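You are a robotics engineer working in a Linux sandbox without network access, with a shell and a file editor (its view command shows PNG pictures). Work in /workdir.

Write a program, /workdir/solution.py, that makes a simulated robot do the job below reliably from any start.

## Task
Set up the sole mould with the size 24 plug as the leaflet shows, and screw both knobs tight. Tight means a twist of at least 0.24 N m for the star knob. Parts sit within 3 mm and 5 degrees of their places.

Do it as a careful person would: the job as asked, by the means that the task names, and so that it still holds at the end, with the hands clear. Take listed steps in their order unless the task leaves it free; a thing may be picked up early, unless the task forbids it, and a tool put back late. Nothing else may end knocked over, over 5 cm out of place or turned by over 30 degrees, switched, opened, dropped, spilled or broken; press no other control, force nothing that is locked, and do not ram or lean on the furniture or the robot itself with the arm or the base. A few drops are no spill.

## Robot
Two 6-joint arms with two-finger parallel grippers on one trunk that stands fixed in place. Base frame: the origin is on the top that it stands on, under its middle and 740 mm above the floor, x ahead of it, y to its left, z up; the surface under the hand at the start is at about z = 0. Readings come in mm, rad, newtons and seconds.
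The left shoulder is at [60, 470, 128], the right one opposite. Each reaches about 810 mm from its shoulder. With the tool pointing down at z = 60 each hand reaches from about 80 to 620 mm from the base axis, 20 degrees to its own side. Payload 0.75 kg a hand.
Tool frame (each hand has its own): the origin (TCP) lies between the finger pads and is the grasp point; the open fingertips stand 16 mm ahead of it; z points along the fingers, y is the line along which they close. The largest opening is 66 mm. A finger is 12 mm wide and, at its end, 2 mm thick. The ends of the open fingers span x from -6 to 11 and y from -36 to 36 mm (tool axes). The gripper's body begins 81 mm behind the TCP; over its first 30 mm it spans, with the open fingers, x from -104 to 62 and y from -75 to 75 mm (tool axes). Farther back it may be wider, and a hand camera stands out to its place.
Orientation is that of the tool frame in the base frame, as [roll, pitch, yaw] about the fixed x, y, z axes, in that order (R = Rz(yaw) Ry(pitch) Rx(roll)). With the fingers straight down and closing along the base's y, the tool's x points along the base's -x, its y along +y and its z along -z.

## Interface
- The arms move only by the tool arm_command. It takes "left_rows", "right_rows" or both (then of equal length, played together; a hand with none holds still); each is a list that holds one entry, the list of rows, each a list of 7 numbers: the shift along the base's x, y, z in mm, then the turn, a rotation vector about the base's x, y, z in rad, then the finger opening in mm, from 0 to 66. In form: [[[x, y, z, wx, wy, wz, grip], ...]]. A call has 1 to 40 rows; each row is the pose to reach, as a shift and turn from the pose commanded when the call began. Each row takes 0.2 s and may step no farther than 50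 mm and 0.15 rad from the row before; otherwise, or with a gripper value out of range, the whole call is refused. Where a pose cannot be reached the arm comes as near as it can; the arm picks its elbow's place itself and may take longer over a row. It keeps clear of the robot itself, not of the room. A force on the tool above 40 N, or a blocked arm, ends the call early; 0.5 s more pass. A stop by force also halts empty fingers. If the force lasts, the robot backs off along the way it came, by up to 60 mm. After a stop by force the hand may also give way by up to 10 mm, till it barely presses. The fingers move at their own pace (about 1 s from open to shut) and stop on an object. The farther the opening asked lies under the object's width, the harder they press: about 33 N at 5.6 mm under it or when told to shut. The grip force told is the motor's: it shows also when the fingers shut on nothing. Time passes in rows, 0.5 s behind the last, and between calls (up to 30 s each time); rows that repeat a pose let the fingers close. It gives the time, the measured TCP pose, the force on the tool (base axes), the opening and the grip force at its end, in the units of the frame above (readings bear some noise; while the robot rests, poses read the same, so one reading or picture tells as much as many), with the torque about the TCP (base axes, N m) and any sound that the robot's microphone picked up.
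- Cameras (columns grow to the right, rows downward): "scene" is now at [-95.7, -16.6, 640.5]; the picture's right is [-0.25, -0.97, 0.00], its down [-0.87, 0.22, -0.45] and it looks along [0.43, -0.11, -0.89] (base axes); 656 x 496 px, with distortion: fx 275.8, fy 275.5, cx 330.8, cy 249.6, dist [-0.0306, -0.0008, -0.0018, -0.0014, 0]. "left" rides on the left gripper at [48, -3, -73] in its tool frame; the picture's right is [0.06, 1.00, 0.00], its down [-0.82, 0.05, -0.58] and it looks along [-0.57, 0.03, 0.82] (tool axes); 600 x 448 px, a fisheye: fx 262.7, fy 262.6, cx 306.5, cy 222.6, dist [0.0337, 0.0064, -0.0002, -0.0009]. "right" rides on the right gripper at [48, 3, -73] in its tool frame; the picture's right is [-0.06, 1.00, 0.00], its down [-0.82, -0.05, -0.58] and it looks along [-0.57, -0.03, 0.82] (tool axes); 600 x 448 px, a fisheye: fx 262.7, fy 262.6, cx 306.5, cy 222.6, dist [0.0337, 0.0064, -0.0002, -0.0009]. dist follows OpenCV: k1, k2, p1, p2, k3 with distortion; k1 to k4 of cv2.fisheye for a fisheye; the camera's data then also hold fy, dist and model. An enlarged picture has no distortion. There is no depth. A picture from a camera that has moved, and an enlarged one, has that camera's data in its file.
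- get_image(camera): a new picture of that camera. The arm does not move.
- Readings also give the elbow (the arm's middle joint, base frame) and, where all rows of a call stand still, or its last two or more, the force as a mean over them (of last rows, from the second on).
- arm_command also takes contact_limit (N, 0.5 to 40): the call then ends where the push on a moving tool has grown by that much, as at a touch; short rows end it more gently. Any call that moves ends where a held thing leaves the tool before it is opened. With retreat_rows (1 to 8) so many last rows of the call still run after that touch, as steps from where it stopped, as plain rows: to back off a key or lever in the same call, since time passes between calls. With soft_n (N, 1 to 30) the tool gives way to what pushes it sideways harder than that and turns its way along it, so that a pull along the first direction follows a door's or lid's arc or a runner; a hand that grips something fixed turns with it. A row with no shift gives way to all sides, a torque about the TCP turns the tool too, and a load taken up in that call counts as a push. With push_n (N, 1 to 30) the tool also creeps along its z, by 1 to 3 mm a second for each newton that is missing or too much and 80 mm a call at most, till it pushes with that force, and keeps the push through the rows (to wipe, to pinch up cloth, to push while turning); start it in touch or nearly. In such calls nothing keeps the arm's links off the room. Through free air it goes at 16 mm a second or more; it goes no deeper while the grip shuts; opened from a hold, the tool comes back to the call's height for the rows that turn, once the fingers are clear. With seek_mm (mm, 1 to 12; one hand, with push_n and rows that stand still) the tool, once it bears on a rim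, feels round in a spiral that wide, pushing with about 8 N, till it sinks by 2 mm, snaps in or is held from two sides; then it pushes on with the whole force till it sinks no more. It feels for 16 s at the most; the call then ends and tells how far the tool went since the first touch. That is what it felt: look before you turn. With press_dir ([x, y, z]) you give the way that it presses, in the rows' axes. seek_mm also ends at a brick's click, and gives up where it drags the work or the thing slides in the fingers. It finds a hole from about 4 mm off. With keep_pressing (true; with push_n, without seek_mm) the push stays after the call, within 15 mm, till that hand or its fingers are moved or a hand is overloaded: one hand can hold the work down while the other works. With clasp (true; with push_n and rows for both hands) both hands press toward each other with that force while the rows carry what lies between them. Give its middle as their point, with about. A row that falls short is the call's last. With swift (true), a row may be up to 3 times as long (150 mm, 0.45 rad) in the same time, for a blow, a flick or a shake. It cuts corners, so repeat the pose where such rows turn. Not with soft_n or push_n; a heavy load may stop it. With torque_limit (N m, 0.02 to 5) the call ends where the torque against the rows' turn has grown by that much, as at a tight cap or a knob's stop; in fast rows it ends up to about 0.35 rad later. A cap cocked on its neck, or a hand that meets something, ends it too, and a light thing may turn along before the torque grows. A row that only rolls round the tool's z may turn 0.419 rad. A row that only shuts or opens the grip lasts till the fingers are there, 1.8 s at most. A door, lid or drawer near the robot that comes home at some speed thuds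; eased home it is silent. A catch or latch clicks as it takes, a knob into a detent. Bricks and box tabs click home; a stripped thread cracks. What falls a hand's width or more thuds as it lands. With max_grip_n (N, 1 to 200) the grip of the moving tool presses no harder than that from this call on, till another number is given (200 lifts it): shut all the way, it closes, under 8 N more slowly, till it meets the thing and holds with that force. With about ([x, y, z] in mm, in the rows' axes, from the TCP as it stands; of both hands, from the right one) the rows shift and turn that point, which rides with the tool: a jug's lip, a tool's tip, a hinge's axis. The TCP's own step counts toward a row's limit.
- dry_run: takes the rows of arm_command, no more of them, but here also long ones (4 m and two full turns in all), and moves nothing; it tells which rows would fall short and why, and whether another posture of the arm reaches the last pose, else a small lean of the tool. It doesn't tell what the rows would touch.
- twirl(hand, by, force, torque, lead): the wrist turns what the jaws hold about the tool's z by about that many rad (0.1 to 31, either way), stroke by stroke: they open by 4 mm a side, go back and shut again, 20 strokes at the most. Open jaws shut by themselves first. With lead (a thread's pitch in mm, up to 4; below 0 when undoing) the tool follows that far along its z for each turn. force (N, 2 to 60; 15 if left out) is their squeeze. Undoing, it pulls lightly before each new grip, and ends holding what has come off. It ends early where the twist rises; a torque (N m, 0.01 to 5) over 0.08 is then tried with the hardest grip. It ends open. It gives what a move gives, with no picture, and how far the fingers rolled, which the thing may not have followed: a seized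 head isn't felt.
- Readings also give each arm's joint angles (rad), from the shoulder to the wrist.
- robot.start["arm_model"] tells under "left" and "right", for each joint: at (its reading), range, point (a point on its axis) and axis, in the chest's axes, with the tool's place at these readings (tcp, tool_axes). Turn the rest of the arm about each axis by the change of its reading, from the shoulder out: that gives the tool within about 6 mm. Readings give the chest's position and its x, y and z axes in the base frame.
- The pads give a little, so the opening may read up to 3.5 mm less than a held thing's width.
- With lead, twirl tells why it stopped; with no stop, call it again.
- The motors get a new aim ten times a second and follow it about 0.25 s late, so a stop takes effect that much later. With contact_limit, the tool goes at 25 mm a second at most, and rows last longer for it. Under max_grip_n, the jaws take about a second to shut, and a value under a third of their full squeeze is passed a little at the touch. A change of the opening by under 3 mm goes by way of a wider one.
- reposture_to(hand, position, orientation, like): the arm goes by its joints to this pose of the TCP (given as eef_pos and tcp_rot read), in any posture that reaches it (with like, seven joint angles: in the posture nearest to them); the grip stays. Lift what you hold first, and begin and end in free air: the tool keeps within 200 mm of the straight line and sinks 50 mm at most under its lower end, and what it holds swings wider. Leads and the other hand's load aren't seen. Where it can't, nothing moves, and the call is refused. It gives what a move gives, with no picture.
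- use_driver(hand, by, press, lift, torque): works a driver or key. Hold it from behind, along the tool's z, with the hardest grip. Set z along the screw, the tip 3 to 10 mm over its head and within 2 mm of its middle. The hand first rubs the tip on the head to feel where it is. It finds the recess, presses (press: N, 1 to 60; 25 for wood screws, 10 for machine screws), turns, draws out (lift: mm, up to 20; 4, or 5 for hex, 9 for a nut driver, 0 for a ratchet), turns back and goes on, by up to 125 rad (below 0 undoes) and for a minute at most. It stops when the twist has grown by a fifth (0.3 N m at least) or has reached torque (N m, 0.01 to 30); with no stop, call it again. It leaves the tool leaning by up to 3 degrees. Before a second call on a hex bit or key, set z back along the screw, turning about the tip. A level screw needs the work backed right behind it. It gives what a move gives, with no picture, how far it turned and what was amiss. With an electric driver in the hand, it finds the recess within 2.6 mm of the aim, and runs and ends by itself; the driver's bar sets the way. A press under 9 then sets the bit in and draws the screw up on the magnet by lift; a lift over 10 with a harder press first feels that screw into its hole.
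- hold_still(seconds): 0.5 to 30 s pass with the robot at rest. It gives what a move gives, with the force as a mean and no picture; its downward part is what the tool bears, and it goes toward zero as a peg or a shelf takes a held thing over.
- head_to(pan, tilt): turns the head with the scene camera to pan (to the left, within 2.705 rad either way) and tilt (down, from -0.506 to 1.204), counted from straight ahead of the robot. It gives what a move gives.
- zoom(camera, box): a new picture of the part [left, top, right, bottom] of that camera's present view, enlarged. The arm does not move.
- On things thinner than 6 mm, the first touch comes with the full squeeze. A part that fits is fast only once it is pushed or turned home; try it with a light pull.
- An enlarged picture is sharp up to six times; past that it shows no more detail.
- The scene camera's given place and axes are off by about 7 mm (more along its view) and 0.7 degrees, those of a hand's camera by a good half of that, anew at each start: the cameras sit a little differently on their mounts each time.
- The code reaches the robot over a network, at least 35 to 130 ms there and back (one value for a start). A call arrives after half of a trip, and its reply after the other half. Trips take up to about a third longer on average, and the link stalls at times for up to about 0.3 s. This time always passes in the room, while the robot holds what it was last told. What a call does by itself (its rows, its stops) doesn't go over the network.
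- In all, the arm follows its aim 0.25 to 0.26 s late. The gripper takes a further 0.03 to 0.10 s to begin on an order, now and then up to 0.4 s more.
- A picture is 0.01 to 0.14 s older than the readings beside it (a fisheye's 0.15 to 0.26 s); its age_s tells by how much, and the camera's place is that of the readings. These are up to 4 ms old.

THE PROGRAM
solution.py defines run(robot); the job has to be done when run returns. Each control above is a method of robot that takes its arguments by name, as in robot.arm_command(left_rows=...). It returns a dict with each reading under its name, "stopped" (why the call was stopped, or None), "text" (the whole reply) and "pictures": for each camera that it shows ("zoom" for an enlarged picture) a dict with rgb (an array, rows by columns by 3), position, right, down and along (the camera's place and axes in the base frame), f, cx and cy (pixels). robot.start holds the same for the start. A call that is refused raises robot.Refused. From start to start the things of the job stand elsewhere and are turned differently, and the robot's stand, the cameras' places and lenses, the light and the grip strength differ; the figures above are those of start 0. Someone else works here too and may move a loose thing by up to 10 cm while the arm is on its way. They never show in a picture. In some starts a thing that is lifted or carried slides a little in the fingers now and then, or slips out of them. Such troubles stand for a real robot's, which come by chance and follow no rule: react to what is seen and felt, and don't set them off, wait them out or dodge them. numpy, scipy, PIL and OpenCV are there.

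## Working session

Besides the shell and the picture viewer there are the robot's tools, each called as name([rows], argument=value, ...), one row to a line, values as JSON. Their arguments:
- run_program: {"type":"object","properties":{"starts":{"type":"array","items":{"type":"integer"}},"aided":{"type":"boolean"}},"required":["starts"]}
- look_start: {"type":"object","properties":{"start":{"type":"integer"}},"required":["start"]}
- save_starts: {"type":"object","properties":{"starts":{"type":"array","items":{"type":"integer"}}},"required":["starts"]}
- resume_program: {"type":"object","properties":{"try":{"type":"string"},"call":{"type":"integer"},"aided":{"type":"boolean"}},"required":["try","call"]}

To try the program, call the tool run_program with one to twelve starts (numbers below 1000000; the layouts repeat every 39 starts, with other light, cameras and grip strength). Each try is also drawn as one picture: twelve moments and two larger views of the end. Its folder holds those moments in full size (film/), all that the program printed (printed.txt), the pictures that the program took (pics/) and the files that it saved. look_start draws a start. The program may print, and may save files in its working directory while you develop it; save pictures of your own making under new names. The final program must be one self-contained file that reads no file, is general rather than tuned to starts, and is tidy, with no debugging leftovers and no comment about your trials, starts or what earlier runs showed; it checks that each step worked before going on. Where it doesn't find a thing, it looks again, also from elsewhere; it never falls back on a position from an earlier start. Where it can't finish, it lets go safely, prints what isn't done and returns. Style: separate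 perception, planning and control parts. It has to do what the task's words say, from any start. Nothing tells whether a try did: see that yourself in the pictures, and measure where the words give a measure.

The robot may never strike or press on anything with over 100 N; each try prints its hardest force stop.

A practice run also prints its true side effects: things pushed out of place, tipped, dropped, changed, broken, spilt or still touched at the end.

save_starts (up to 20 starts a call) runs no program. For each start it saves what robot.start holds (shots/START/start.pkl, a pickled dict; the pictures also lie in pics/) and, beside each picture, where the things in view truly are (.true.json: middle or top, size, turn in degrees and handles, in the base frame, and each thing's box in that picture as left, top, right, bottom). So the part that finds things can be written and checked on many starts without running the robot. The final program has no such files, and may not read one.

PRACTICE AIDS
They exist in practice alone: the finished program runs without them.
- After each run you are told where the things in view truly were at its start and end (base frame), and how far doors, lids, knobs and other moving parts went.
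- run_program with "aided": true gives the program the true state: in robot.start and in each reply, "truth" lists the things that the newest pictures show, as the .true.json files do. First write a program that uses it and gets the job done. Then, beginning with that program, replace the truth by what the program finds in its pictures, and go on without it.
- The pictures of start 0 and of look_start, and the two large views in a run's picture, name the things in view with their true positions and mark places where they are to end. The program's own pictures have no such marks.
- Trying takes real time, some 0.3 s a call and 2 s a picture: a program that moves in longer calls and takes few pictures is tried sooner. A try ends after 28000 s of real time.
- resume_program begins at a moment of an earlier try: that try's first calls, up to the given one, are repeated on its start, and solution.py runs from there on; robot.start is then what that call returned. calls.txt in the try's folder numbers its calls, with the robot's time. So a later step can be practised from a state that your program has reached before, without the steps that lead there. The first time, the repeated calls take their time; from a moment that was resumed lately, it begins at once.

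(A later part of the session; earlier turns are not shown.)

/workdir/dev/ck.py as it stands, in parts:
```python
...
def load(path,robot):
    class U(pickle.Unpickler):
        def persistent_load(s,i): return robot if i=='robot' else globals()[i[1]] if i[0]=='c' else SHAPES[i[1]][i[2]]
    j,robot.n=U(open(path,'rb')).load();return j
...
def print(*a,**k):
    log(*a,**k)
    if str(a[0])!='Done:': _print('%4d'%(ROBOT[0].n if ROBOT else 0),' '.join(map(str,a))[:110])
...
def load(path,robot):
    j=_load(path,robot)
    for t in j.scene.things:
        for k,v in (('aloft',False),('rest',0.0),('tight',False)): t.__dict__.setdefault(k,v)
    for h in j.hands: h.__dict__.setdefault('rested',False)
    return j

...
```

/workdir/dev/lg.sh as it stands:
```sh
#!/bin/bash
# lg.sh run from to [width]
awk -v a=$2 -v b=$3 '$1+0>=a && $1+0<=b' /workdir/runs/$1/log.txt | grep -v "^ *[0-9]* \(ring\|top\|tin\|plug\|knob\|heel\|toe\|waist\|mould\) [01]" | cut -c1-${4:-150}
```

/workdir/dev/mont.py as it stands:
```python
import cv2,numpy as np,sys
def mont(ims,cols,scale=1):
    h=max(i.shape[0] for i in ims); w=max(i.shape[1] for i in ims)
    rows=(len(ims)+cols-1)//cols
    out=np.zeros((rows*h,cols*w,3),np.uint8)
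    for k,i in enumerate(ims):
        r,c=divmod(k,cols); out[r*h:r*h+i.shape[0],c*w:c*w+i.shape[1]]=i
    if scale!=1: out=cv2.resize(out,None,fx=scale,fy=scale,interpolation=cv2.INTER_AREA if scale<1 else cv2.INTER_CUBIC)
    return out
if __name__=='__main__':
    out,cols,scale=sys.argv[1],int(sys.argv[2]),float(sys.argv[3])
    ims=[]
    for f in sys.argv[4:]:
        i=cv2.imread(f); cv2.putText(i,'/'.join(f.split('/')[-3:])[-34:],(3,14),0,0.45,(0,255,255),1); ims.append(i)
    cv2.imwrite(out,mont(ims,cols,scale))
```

```bash
cd /workdir; ls runs/048_start29; cat dev/crop.py dev/off.py dev/ed.py dev/pic.py dev/lib.py; ls runs/048_start29/pics | head -20; cat start0/pics/000_scene.true.json 2>/dev/null | head -40
```

```text
calls.txt
ck1.pkl
ck2.pkl
ck3.pkl
ck4.pkl
ck5.pkl
ck6.pkl
ck7.pkl
ck8.pkl
film
film.png
log.txt
pics
printed.txt
solution.py
import sys,cv2;sys.path.insert(0,'/workdir/dev')
from pic import picmap
from mont import mont
# out cols scale x0 y0 x1 y1 run:call ...
out,cols,sc=sys.argv[1],int(sys.argv[2]),float(sys.argv[3]);x0,y0,x1,y1=map(int,sys.argv[4:8]);ims=[]
for a in sys.argv[8:]:
    r,k=a.split(':');c,f=picmap(r);n=[x[0] for x in c if x[3] in('get_image','zoom')];f=f[len(f)-len(n):] if len(f)>=len(n) else ['']*(len(n)-len(f))+f
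    i=cv2.resize(cv2.imread(f[n.index(k)])[y0:y1,x0:x1],None,fx=sc,fy=sc,interpolation=cv2.INTER_CUBIC if sc>1 else cv2.INTER_AREA);cv2.putText(i,a,(3,14),0,0.45,(0,255,255),1);ims.append(i)
cv2.imwrite(out,mont(ims,cols))
from lib import *
exec(open('/workdir/src/90_main.py').read());exec(open('/workdir/dev/ck.py').read());log=print=_print
cv2.setNumThreads(1)
class R:
    Refused=KeyError
    def dry_run(s,**k): return {'text':'every row'}
def offline(path): return load('/workdir/runs/'+path+'.pkl',R())
def between(f,a,b,new):
    f="/workdir/src/"+f;s=open(f).read();i=s.index(a);j=s.index(b,i) if b else len(s);open(f,"w").write(s[:i]+new+s[j:])
def sub(f,a,b,n=1):
    f='/workdir/src/'+f;s=open(f).read(); assert s.count(a)>=1,(f,a); open(f,'w').write(s.replace(a,b) if n==0 else s.replace(a,b,n))
import sys,glob,os
def picmap(run):
    calls=[l.split() for l in open(f'/workdir/runs/{run}/calls.txt') if l[0].isdigit()]
    files=sorted(f for f in glob.glob(f'/workdir/runs/{run}/pics/*') if not f.endswith('json'))
    return calls,files
if __name__=='__main__':
    c,f=picmap(sys.argv[1]);n=[x[0] for x in c if x[3] in('get_image','zoom')]
    print(len(n),len(f))
    f=f[len(f)-len(n):]
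    for k in sys.argv[2:]: print(k,f[n.index(k)])
import glob,sys,json,pickle,os
for f in sorted(glob.glob('/workdir/src/*.py')): exec(compile(open(f).read(),f,'exec'),globals())
sys.path.insert(0,'/workdir/dev')
from mont import mont
np.set_printoptions(precision=2,suppress=True,linewidth=170)
def pdata(f):
    p=json.load(open(f.replace('.png','.json'))); p['rgb']=cv2.imread(f)[:,:,::-1].copy(); return p
def pic(f): return Picture(pdata(f))
def draw(view,things,k=0,scale=1,others=()):
    p=view.pictures[k];im=cv2.resize(p.rgb[:,:,::-1],None,fx=scale,fy=scale,interpolation=cv2.INTER_CUBIC).copy()
    for t in traces_of([View([p],view.pose)],things,list(things)+list(others)):
        o,w=t.match(2)
        for uv,a,b in zip(t.pixels,o,w):
            cv2.circle(im,tuple(np.rint(((uv+.5)*scale-.5)*16).astype(int).tolist()),12,(0,255,0) if b>.3 and abs(a)<1.2 else (255,0,255),-1,cv2.LINE_AA,4)
    return im
KIND={'heel':'heel','toe':'toe','waist':'waist','size':'plug','star':'knob','ring':'ring','top':'top'}
def truths(th): return [(KIND[t['name'].split()[0]],flat(*t['centre'][:2],np.radians(t['yaw']))) for t in th if t['name'].split()[0] in KIND]
def mould_truth(th):
    pl=sorted([t['centre'] for t in th if t['name']=='size plug' and t['yaw']==-90]);return flat(pl[0][0]+110,pl[0][1]+310,-np.pi/2)
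000_left.json
000_left.png
000_right.json
000_right.png
000_scene.json
000_scene.png
008_scene.json
008_scene.png
009_zoom.json
009_zoom.png
010_zoom.json
010_zoom.png
012_zoom.json
012_zoom.png
013_zoom.json
013_zoom.png
015_zoom.json
015_zoom.png
016_zoom.json
016_zoom.png
```

```bash
cd /workdir; ls runs/048_start29/pics | grep -v json | awk -F_ '$1>185 && $1<262' | tr '\n' ' '; echo; dev/lg.sh 048_start29 170 262 170; ls runs/048_start31/pics | grep -v json | awk -F_ '$1>105 && $1<150' | tr '\n' ' '; echo; dev/lg.sh 048_start31 95 152 170
```

```text
191_left.png 196_scene.png 200_left.png 203_left.png 214_left.png 224_scene.png 225_zoom.png 226_zoom.png 227_zoom.png 228_zoom.png 229_zoom.png 231_zoom.png 232_zoom.png 233_zoom.png 234_zoom.png 235_zoom.png 236_zoom.png 237_zoom.png 238_zoom.png 245_right.png 251_scene.png 257_right.png 260_right.png 261_zoom.png 
 170 MOVE waist left 0.53 0.3 0.0 0.0 True [342. 129.  -0.] [356. -60.]
 174   settle 1 [-0.8  0.1 -0.7 -0.   0.1 -0. ] ring 0.96/190 mould 0.98/67 waist 0.98/98
 177   settle 1 [-0.1  0.1 -0.1 -0.1  0.  -0. ] ring 0.94/219 mould 0.89/46 waist 0.97/133
 183   at [-0.4  0.2  0.2  0.1 -0.1 -0.2]
 184   gripped 51.5 52.0 24.8
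 187   held 0.9 [ 0.4 -0.5  0.1 -0.3  0.5 -0.4]
 187   settle 1 [-0.  -0.1 -0.  -0.1  0.   0. ] ring 0.95/156 mould 0.97/58
 187     TRUE waist [345. 139.  63.] mine-true [-7.9  0.4 -0.9] yaw -78.0 -78.2
 189 Setback: the left arm was stopped: stopped in row 9 (left hand): the held thing left the tool; the commanded pose is now the measured one
 203 {23: (0.76, -67.7), 24: (0.97, -72.9), 25: (0.74, -76.9)}
 204 {23: (0.97, -91.0), 24: (0.77, -96.9), 25: (0.89, -92.5)}
 205 {23: (0.89, -87.1), 24: (0.74, -83.3), 25: (0.97, -88.6)}
 209 aloft waist [(0.59, np.float64(0.57), array([341., -58.,  31.])), (0.51, np.float64(0.35), array([297., -83.,  23.])), (0.51, np.float64(0.34), array([295.,  20.,  2
 215   settle 1 [ 0.4 -0.   0.4 -0.  -0.1 -0. ] mould 0.93/269 heel 0.88/62 toe 0.96/96 ring 0.98/70 plug 0.96/20
 215   inspect waist 0.54 [ 14.6  -1.3 -19.    3.    2.9   1. ]
 215   sits waist -8.4 -4.0 [-0.1  0.3 -6.   1.1  3.9 -0.5]
 215 Done: waist insert
 215 CHECKPOINT ck3 215 249.4 real 429
 223 MOVE plug right 0.73 0.3 0.0 0.0 True [ 170. -419.   -0.] [356. -59.]
 227   settle 1 [ 0.2  0.5  1.3  0.   0.4 -0. ] top 0.89/145 plug 0.96/32 plug 0.94/36 plug 0.95/37
 231   settle 1 [-0.4 -0.1 -0.7  0.1 -0.   0. ] top 0.76/101 plug 0.79/123 plug 0.94/41 plug 0.96/37
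 231 {23: (0.7, 4.3), 24: (0.88, -0.3), 25: (0.68, -0.6)}
 237   at [ 0.8  0.7 -0.8  0.2 -0.1  0. ]
 238   gripped 16.6 17.8 25.2
 241   held 0.99 [ 1.  -0.3  0.   0.6  1.3  0.1]
 241   settle 1 [0.2 0.1 0.1 0.  0.1 0. ] top 0.89/70 plug 0.89/20 plug 0.96/25
 241     TRUE size  [ 186. -416.   62.] mine-true [-8.1  0.2  0.6] yaw -73.0 -72.7
 243 Setback: the right arm was stopped: stopped in row 12 (right hand): the held thing left the tool; the commanded pose is now the measured one
 255 {23: (0.97, -91.2), 24: (0.76, -97.2), 25: (0.89, -92.7)}
 256 {23: (0.89, -87.5), 24: (0.74, -83.8), 25: (0.97, -88.9)}
 259 {23: (0.37, -108.9), 24: (0.35, -48.2), 25: (0.35, -106.5)}
 260 {23: (0.44, -162.9), 24: (0.45, -138.8), 25: (0.44, -166.3)}
106_scene.png 110_left.png 114_left.png 126_left.png 137_scene.png 138_zoom.png 139_zoom.png 140_zoom.png 142_zoom.png 143_zoom.png 144_zoom.png 145_zoom.png 146_zoom.png 147_zoom.png 148_zoom.png 
  95   settle 1 [ 0.1 -0.1  0.4  0.   0.1 -0. ] ring 0.96/78 toe 0.99/145
 102   at [-1.  -0.9  0.5 -0.3 -0.1  0.2]
 103   gripped 60.8 61.5 30.7
 106   held 0.99 [-0.8  0.1  0.8 -0.9 -2.5  0.6]
 106   settle 1 [-0.2  0.1 -0.2  0.  -0.1 -0. ] ring 0.98/127
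 106     TRUE toe i [253. 356.  59.] mine-true [  8.  -13.8  -0.1] yaw -162.0 -162.3
 109 Setback: the left arm was stopped: stopped in row 7 (left hand): the held thing left the tool; the commanded pose is now the measured one
 123 {23: (0.77, -8.7), 24: (0.96, -13.6), 25: (0.74, -16.2)}
 124 {23: (0.89, -89.3), 24: (0.74, -86.7), 25: (0.96, -90.9)}
 125 {23: (0.97, -91.5), 24: (0.77, -97.6), 25: (0.89, -93.2)}
 129 aloft toe [(0.58, np.float64(0.57), array([ 356., -126.,   25.])), (0.47, np.float64(0.28), array([363., -37.,  24.])), (0.47, np.float64(0.38), array([355., -90.,  
 134   settle 1 [ 0.7 -0.2  0.2  0.1 -0.2 -0. ] ring 0.87/242 waist 0.95/79
 134   inspect toe 0.93 [ 12.6  11.  -11.5  -3.9  -6.2  -7. ]
 134   sits toe -11.9 -0.3 [  1.3 485.6  -5.8  -7.9  -5.8  56. ]
 136 MOVE toe left 2.13 0.45 0.0 0.0 True [368. 357.  12.] [ 367. -129.]
 140   settle 1 [-0.1 -0.4  0.4 -0.  -0.1 -0.2] ring 0.87/360 waist 0.83/18
 140   inspect toe 0.8 [ 1.  -0.  -0.6  3.6 -7.9 -0.1]
 143   settle 1 [-0.2  0.  -0.3  0.1 -0.  -0.1] ring 0.90/329
 143   inspect toe 0.83 [-0.6 -0.1 -0.4  2.7 -1.4  0.7]
 150   at [ -7.  -14.1   2.7   0.1   5.4  -5.9]
 150 Setback: the fingers do not get down to the toe insert
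```

```bash
cd /workdir; dev/lg.sh 048_start31 143 245 260 | head -60; sed -n '145,156p' runs/048_start31/calls.txt | cut -c1-250; python3 -c "
import pickle;s=pickle.load(open('shots/0/start.pkl','rb'));print(s['arm_model']['left']['range']);print([k for k in s.keys()])"
```

```text
 143   settle 1 [-0.2  0.  -0.3  0.1 -0.  -0.1] ring 0.90/329
 143   inspect toe 0.83 [-0.6 -0.1 -0.4  2.7 -1.4  0.7]
 150   at [ -7.  -14.1   2.7   0.1   5.4  -5.9]
 150 Setback: the fingers do not get down to the toe insert
 153   dry: left hand would fall short: row 1, 2, 3, 4 (row 1: joint 6 at its end (1 is at the shoulder); short by 36.0 mm and 0.262 rad; another posture of the arm reaches the last pose)
 154   dry: left hand would fall short: row 1, 2, 3, 4 (row 1: joint 6 at its end (1 is at the shoulder); short by 20.0 mm and 0.052 rad; another posture of the arm reaches the last pose)
 155   dry: left hand would fall short: row 1, 2, 3, 4, 5, 10 (row 1: joint 6 at its end (1 is at the shoulder); short by 32.0 mm and 0.175 rad; another posture of the arm reaches the last pose)
 156   dry: left hand would fall short: row 1, 2, 3, 4 (row 1: joint 6 at its end (1 is at the shoulder); short by 23.0 mm and 0.035 rad; another posture of the arm reaches the last pose)
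 157   dry: left hand would fall short: row 1, 2, 3, 4 (row 1: joint 6 at its end (1 is at the shoulder); short by 47.0 mm and 0.052 rad; another posture of the arm reaches the last pose)
 158   dry: left hand would fall short: row 1, 2, 3, 4 (row 1: joint 6 at its end (1 is at the shoulder); short by 20.0 mm and 0.052 rad; another posture of the arm reaches the last pose)
 159   dry: left hand would fall short: row 1, 2, 3, 4 (row 1: joint 6 at its end (1 is at the shoulder); short by 61.0 mm and 0.122 rad; another posture of the arm reaches the last pose)
 160   dry: left hand would fall short: row 1, 2, 3, 4, 5, 10 (row 1: joint 6 at its end (1 is at the shoulder); short by 32.0 mm and 0.175 rad; another posture of the arm reaches the last pose)
 161   dry: left hand would fall short: row 1, 2, 3, 4, 5, 10, 11 (row 1: joint 6 at its end (1 is at the shoulder); short by 92.0 mm and 0.314 rad; another posture of the arm reaches the last pose)
 162   dry: left hand would fall short: row 1, 2, 3, 4 (row 1: joint 6 at its end (1 is at the shoulder); short by 61.0 mm and 0.122 rad; another posture of the arm reaches the last pose)
 163   dry: left hand would fall short: row 1, 2, 3, 4 (row 1: joint 6 at its end (1 is at the shoulder); short by 61.0 mm and 0.122 rad; another posture of the arm reaches the last pose)
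 164   dry: left hand would fall short: row 1, 2, 3, 4, 5, 9, 10, 11 (row 1: joint 6 at its end (1 is at the shoulder); short by 113.0 mm and 0.349 rad; another posture of the arm reaches the last pose)
 165   dry: left hand would fall short: row 1, 2, 3, 4, 5, 9, 10, 11, 12 (row 1: joint 6 at its end (1 is at the shoulder); short by 113.0 mm and 0.349 rad; another posture of the arm reaches the last pose)
 166   dry: left hand would fall short: row 1, 2, 3, 4, 5, 6, 8, 9, 10, 11, 12, 13, 14 (row 1: joint 6 at its end (1 is at the shoulder); short by 84.0 mm and 0.279 rad; another posture of the arm reaches the last pose)
 166   ROUTE tight -30.0
 177 {23: (0.77, -8.7), 24: (0.96, -13.7), 25: (0.74, -16.2)}
 178 {23: (0.89, -89.3), 24: (0.75, -87.0), 25: (0.97, -90.8)}
 179 {23: (0.97, -91.4), 24: (0.77, -97.6), 25: (0.89, -93.1)}
 180 MOVE toe left 1.16 -0.45 0.0 0.0 True [360. 398.   0.] [ 367. -129.]
 181   dry: left hand would fall short: row 1, 2, 3, 4, 5, 6, 7, 8, 9, 10, 11, 12 (row 1: joint 6 at its end (1 is at the shoulder); short by 382.0 mm and 1.693 rad; no clear posture reaches the last pose from here; it does with the tool turned by [0.087, -0.2
 182   dry: left hand would fall short: row 1, 2, 3, 4, 5, 6, 7, 8, 10, 11, 12, 13, 14 (row 1: joint 6 at its end (1 is at the shoulder); short by 350.0 mm and 1.955 rad; no clear posture reaches the last pose from here; it does with the tool turned by [0.087,
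 183   dry: left hand would fall short: row 1, 2, 3, 4, 5, 6, 10, 11, 12, 13 (row 1: joint 6 at its end (1 is at the shoulder); short by 311.0 mm and 2.007 rad; no clear posture reaches the last pose from here; it does with the tool turned by [0.087, -0.244, 0
 184   dry: left hand would fall short: row 1, 2, 3, 4, 5, 6, 7, 8, 10, 11, 12, 13, 14 (row 1: joint 6 at its end (1 is at the shoulder); short by 366.0 mm and 1.937 rad; no clear posture reaches the last pose from here; it does with the tool turned by [0.087,
 185   dry: left hand would fall short: row 1, 2, 3, 4, 5, 6, 7, 8, 9, 10, 11, 12, 13, 14 (row 1: joint 6 at its end (1 is at the shoulder); short by 378.0 mm and 1.937 rad; no clear posture reaches the last pose from here; it does with the tool turned by [0.0
 186   dry: left hand would fall short: row 1, 2, 3, 4, 5, 6, 7, 8, 10, 11, 12, 13, 14 (row 1: joint 6 at its end (1 is at the shoulder); short by 350.0 mm and 1.955 rad; no clear posture reaches the last pose from here; it does with the tool turned by [0.087,
 187   dry: left hand would fall short: row 1, 2, 3, 4, 5, 6, 9, 10, 11, 12, 13 (row 1: joint 6 at its end (1 is at the shoulder); short by 345.0 mm and 1.972 rad; no clear posture reaches the last pose from here; it does with the tool turned by [0.087, -0.244
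 188   dry: left hand would fall short: row 1, 2, 3, 4, 5, 6, 10, 11, 12, 13 (row 1: joint 6 at its end (1 is at the shoulder); short by 311.0 mm and 2.007 rad; no clear posture reaches the last pose from here; it does with the tool turned by [0.087, -0.244, 0
 189   dry: left hand would fall short: row 1, 2, 3, 4, 5, 9, 10, 11, 12, 13 (row 1: joint 6 at its end (1 is at the shoulder); short by 284.0 mm and 2.094 rad; no clear posture reaches the last pose from here; it does with the tool turned by [0.087, -0.244, 0
 190   dry: left hand would fall short: row 1, 2, 3, 4, 5, 6, 9, 10, 11, 12, 13 (row 1: joint 6 at its end (1 is at the shoulder); short by 345.0 mm and 1.972 rad; no clear posture reaches the last pose from here; it does with the tool turned by [0.087, -0.244
 191   dry: left hand would fall short: row 1, 2, 3, 4, 5, 6, 9, 10, 11, 12, 13 (row 1: joint 6 at its end (1 is at the shoulder); short by 345.0 mm and 1.972 rad; no clear posture reaches the last pose from here; it does with the tool turned by [0.087, -0.244
 192   dry: left hand would fall short: row 1, 2, 3, 4, 5, 10, 11, 12, 13 (row 1: joint 6 at its end (1 is at the shoulder); short by 282.0 mm and 2.112 rad; no clear posture reaches the last pose from here; it does with the tool turned by [0.087, -0.244, 0.0]
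 193   dry: left hand would fall short: row 1, 2, 3, 4, 5, 10, 11, 12, 13 (row 1: joint 6 at its end (1 is at the shoulder); short by 282.0 mm and 2.112 rad; no clear posture reaches the last pose from here; it does with the tool turned by [0.087, -0.244, 0.0]
 194   dry: left hand would fall short: row 1, 2, 3, 4, 5, 6, 10, 11, 12, 13 (row 1: joint 6 at its end (1 is at the shoulder); short by 297.0 mm and 2.094 rad; no clear posture reaches the last pose from here; it does with the tool turned by [0.087, -0.244, 0
 194   ROUTE tight -30.0
 196 Setback: the left arm was stopped: stopped in row 4 (left hand): the force on the tool passed its limit at 47 N (the readings are from after the stop); the commanded pose is now the measured one
 201   dry: left hand would fall short: row 1, 2, 3, 4, 5, 6, 7, 8, 9, 10 (row 1: joint 4 at its end (1 is at the shoulder); short by 277.0 mm and 2.81 rad; no clear posture reaches the last pose from here; it does with the tool turned by [0.401, 0.314, -0.122
 202   dry: left hand would fall short: row 1, 2, 3, 4, 9, 10, 11 (row 1: joint 6 at its end (1 is at the shoulder); short by 136.0 mm and 1.693 rad; no clear posture reaches the last pose from here; it does with the tool turned by [0.401, 0.314, -0.122] rad a
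 203   dry: left hand would fall short: row 1, 2, 3, 9, 10, 11 (row 1: joint 6 at its end (1 is at the shoulder); short by 137.0 mm and 1.937 rad; no clear posture reaches the last pose from here; it does with the tool turned by [0.401, 0.314, -0.122] rad abou
 204   dry: left hand would fall short: row 1, 2, 3, 4, 9, 10, 11 (row 1: joint 6 at its end (1 is at the shoulder); short by 132.0 mm and 1.571 rad; no clear posture reaches the last pose from here; it does with the tool turned by [0.401, 0.314, -0.122] rad a
 205   dry: left hand would fall short: row 1, 2, 3, 4, 9, 10, 11 (row 1: joint 6 at its end (1 is at the shoulder); short by 137.0 mm and 1.728 rad; no clear posture reaches the last pose from here; it does with the tool turned by [0.401, 0.314, -0.122] rad a
 206   dry: left hand would fall short: row 1, 2, 3, 4, 9, 10, 11 (row 1: joint 6 at its end (1 is at the shoulder); short by 136.0 mm and 1.693 rad; no clear posture reaches the last pose from here; it does with the tool turned by [0.401, 0.314, -0.122] rad a
 207   dry: left hand would fall short: row 1, 2, 3, 9, 10, 11 (row 1: joint 6 at its end (1 is at the shoulder); short by 131.0 mm and 1.937 rad; no clear posture reaches the last pose from here; it does with the tool turned by [0.401, 0.314, -0.122] rad abou
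 208   dry: left hand would fall short: row 1, 2, 3, 9, 10, 11 (row 1: joint 6 at its end (1 is at the shoulder); short by 137.0 mm and 1.937 rad; no clear posture reaches the last pose from here; it does with the tool turned by [0.401, 0.314, -0.122] rad abou
 209   dry: left hand would fall short: row 1, 2, 3, 4, 5, 6, 7, 8, 9, 10, 11 (row 1: joint 4 at its end (1 is at the shoulder); short by 160.0 mm and 2.95 rad; no clear posture reaches the last pose from here; it does with the tool turned by [0.401, 0.314, -0
 210   dry: left hand would fall short: row 1, 2, 3, 9, 10, 11 (row 1: joint 6 at its end (1 is at the shoulder); short by 131.0 mm and 1.937 rad; no clear posture reaches the last pose from here; it does with the tool turned by [0.401, 0.314, -0.122] rad abou
 211   dry: left hand would fall short: row 1, 2, 3, 9, 10, 11 (row 1: joint 6 at its end (1 is at the shoulder); short by 131.0 mm and 1.937 rad; no clear posture reaches the last pose from here; it does with the tool turned by [0.401, 0.314, -0.122] rad abou
 212   dry: left hand would fall short: row 1, 2, 3, 4, 5, 6, 7, 8, 9, 10, 11, 12, 13, 14 (row 1: joint 4 at its end (1 is at the shoulder); short by 238.0 mm and 3.037 rad; no clear posture reaches the last pose from here; it does with the tool turned by [0.4
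 213   dry: left hand would fall short: row 1, 2, 3, 4, 5, 6, 7, 8, 9, 10, 11, 12, 13, 14, 15 (row 1: joint 4 at its end (1 is at the shoulder); short by 238.0 mm and 3.037 rad; no clear posture reaches the last pose from here; it does with the tool turned by 
 214   dry: left hand would fall short: row 1, 2, 3, 4, 5, 6, 7, 8, 9, 10, 11, 12, 13, 14, 16, 17, 18, 19, 20, 21, 22 (row 1: joint 4 at its end (1 is at the shoulder); short by 268.0 mm and 3.019 rad; no clear posture reaches the last pose from here; it does 
 214   ROUTE tight -29.0
 225 {23: (0.77, -8.7), 24: (0.96, -13.6), 25: (0.74, -16.2)}
 226 {23: (0.89, -89.0), 24: (0.74, -86.6), 25: (0.97, -90.6)}
 227 {23: (0.97, -91.5), 24: (0.77, -97.6), 25: (0.89, -93.1)}
 228 MOVE toe left 2.17 -0.45 0.0 0.0 True [373. 385.   0.] [ 367. -129.]
 229   dry: left hand would fall short: row 1, 2, 3 (row 1: joint 5 at its end (1 is at the shoulder); short by 124.0 mm and 1.187 rad; another posture of the arm reaches the last pose)
 230   dry: left hand would fall short: row 1, 2, 3, 4 (row 1: joint 5 at its end (1 is at the shoulder); short by 110.0 mm and 0.855 rad; another posture of the arm reaches the last pose)
145 174.2 s hold_still
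146 177.2 s reposture_to
147 178.3 s hold_still
148 180.3 s reposture_to
149 181.3 s hold_still
150 182.5 s arm_command
151 183.5 s arm_command
152 185.5 s arm_command
153 185.7 s dry_run
154 185.8 s dry_run
155 185.9 s dry_run
156 186.1 s dry_run
[[-3.05433, 3.05433], [-1.81514, 1.22173], [0.0, 0.0], [0.03491, 3.10669], [-3.05433, 3.05433], [-1.8326, 2.19911], [-3.05433, 3.05433]]
['stopped', 'text', 'time_s', 'left_eef_pos', 'left_tcp_rot', 'left_force', 'left_wrist_torque', 'left_gripper_width', 'left_gripper_force', 'left_joint angles', 'left_elbow', 'right_eef_pos', 'right_tcp_rot', 'right_force', 'right_wrist_torque', 'right_gripper_width', 'right_gripper_force', 'right_joint angles', 'right_elbow', 'chest position', 'chest axes', 'head pan, tilt', 'pictures', 'arm_model']
```

```bash
cd /workdir; grep -h "ROUTE tight" runs/039_*/log.txt runs/048_*/log.txt | awk '{print $4}' | sort -n | tr '\n' ' '; echo; grep "ROUTE tight" runs/039_*/log.txt runs/048_*/log.txt | cut -c1-70 | head -30; grep -c "dry:" runs/039_*/log.txt runs/048_*/log.txt | tr '\n' ' '; grep -h "refused" runs/039_*/log.txt runs/048_*/log.txt | cut -c6-140 | sort | uniq -c | sort -rn | head
```

```text
-30.0 -30.0 -30.0 -29.25 -29.0 -29.0 
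runs/048_start31/log.txt: 166   ROUTE tight -30.0
runs/048_start31/log.txt: 194   ROUTE tight -30.0
runs/048_start31/log.txt: 214   ROUTE tight -29.0
runs/048_start31/log.txt: 242   ROUTE tight -29.0
runs/048_start31/log.txt: 261   ROUTE tight -30.0
runs/048_start31/log.txt: 289   ROUTE tight -29.25
runs/039_start10/log.txt:0 runs/039_start12/log.txt:0 runs/039_start13/log.txt:0 runs/039_start14/log.txt:0 runs/039_start15/log.txt:0 runs/039_start16/log.txt:0 runs/039_start17/log.txt:0 runs/039_start18/log.txt:0 runs/039_start19/log.txt:0 runs/039_start20/log.txt:0 runs/048_start21/log.txt:0 runs/048_start22/log.txt:0 runs/048_start23/log.txt:0 runs/048_start25/log.txt:0 runs/048_start26/log.txt:0 runs/048_start27/log.txt:0 runs/048_start28/log.txt:0 runs/048_start29/log.txt:0 runs/048_start30/log.txt:0 runs/048_start31/log.txt:84 runs/048_start32/log.txt:0 runs/048_start33/log.txt:0       4   reposture refused it found no way there; nothing moved
```

```bash
cd /workdir; export OMP_NUM_THREADS=1; python3 dev/crop.py /tmp/a.png 3 0.85 0 0 656 496 048_start29:196 048_start31:116 048_start32:59; python3 dev/crop.py /tmp/b.png 3 0.95 0 0 600 448 048_start29:215 048_start31:134 048_start31:143 048_start29:177 048_start31:95 048_start32:44 2>&1 | tail -1; grep -n "get_image\|zoom" runs/048_start32/calls.txt | sed -n '15,32p' | tr '\n' ' '
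```

```text
ValueError: '44' is not in list
23:23 35.1 s zoom 25:25 36.5 s get_image 29:29 41.0 s get_image 33:33 46.5 s get_image 37:37 52.6 s get_image 40:40 55.4 s get_image 50:50 65.7 s get_image 59:59 77.6 s get_image 60:60 79.4 s zoom 61:61 82.3 s zoom 62:62 85.2 s zoom 63:63 88.3 s zoom 64:64 91.5 s zoom 65:65 93.4 s zoom 66:66 93.6 s zoom 67:67 94.0 s zoom 68:68 94.3 s zoom 69:69 94.6 s zoom 
```

View /tmp/a.png

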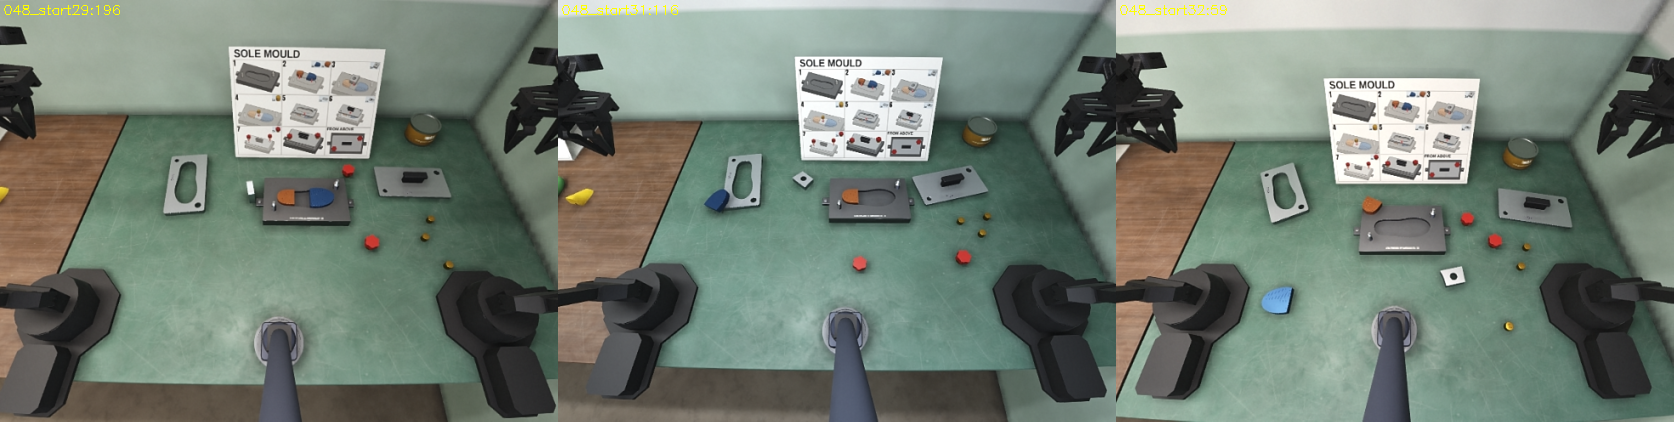

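```bash
cd /workdir; export OMP_NUM_THREADS=1; python3 dev/crop.py /tmp/b.png 3 0.95 0 0 600 448 048_start29:215 048_start31:134 048_start31:143 048_start29:177 048_start31:95 048_start32:33 2>&1 | tail -1; dev/lg.sh 048_start32 40 70 200;  grep -E "^ *(5[0-9]|6[0-9]) (heel|toe|waist)" runs/048_start32/log.txt
```

```text
  40   settle 1 [-0.1 -0.1 -0.3 -0.   0.  -0. ] ring 0.99/265 heel 0.96/152
  46   at [-0.4  0.1 -0.2  0.1  0.1  0.1]
  47   gripped 47.4 48.8 20.1
  50   held 0.94 [-0.  -0.3  0.5 -0.1 -0.2 -0.1]
  50   settle 1 [-0.3 -0.1 -0.  -0.   0.1 -0. ] ring 0.99/234
  50     TRUE heel  [342. 157.  62.] mine-true [-1.9  7.8  0. ] yaw 51.0 51.3
  52 Setback: the left arm was stopped: stopped in row 17 (left hand): the held thing left the tool; the commanded pose is now the measured one
  67 {23: (0.76, 14.6), 24: (0.96, 10.9), 25: (0.74, 7.6)}
  68 {23: (0.88, -89.0), 24: (0.74, -86.0), 25: (0.97, -90.5)}
  69 {23: (0.98, -89.3), 24: (0.77, -95.2), 25: (0.88, -90.8)}
  70 Setback: the heel insert is out of reach
  62 heel 1.14 [0.81]
  63 toe 1.43 [0.97]
  64 waist 1.51 [0.77]
```

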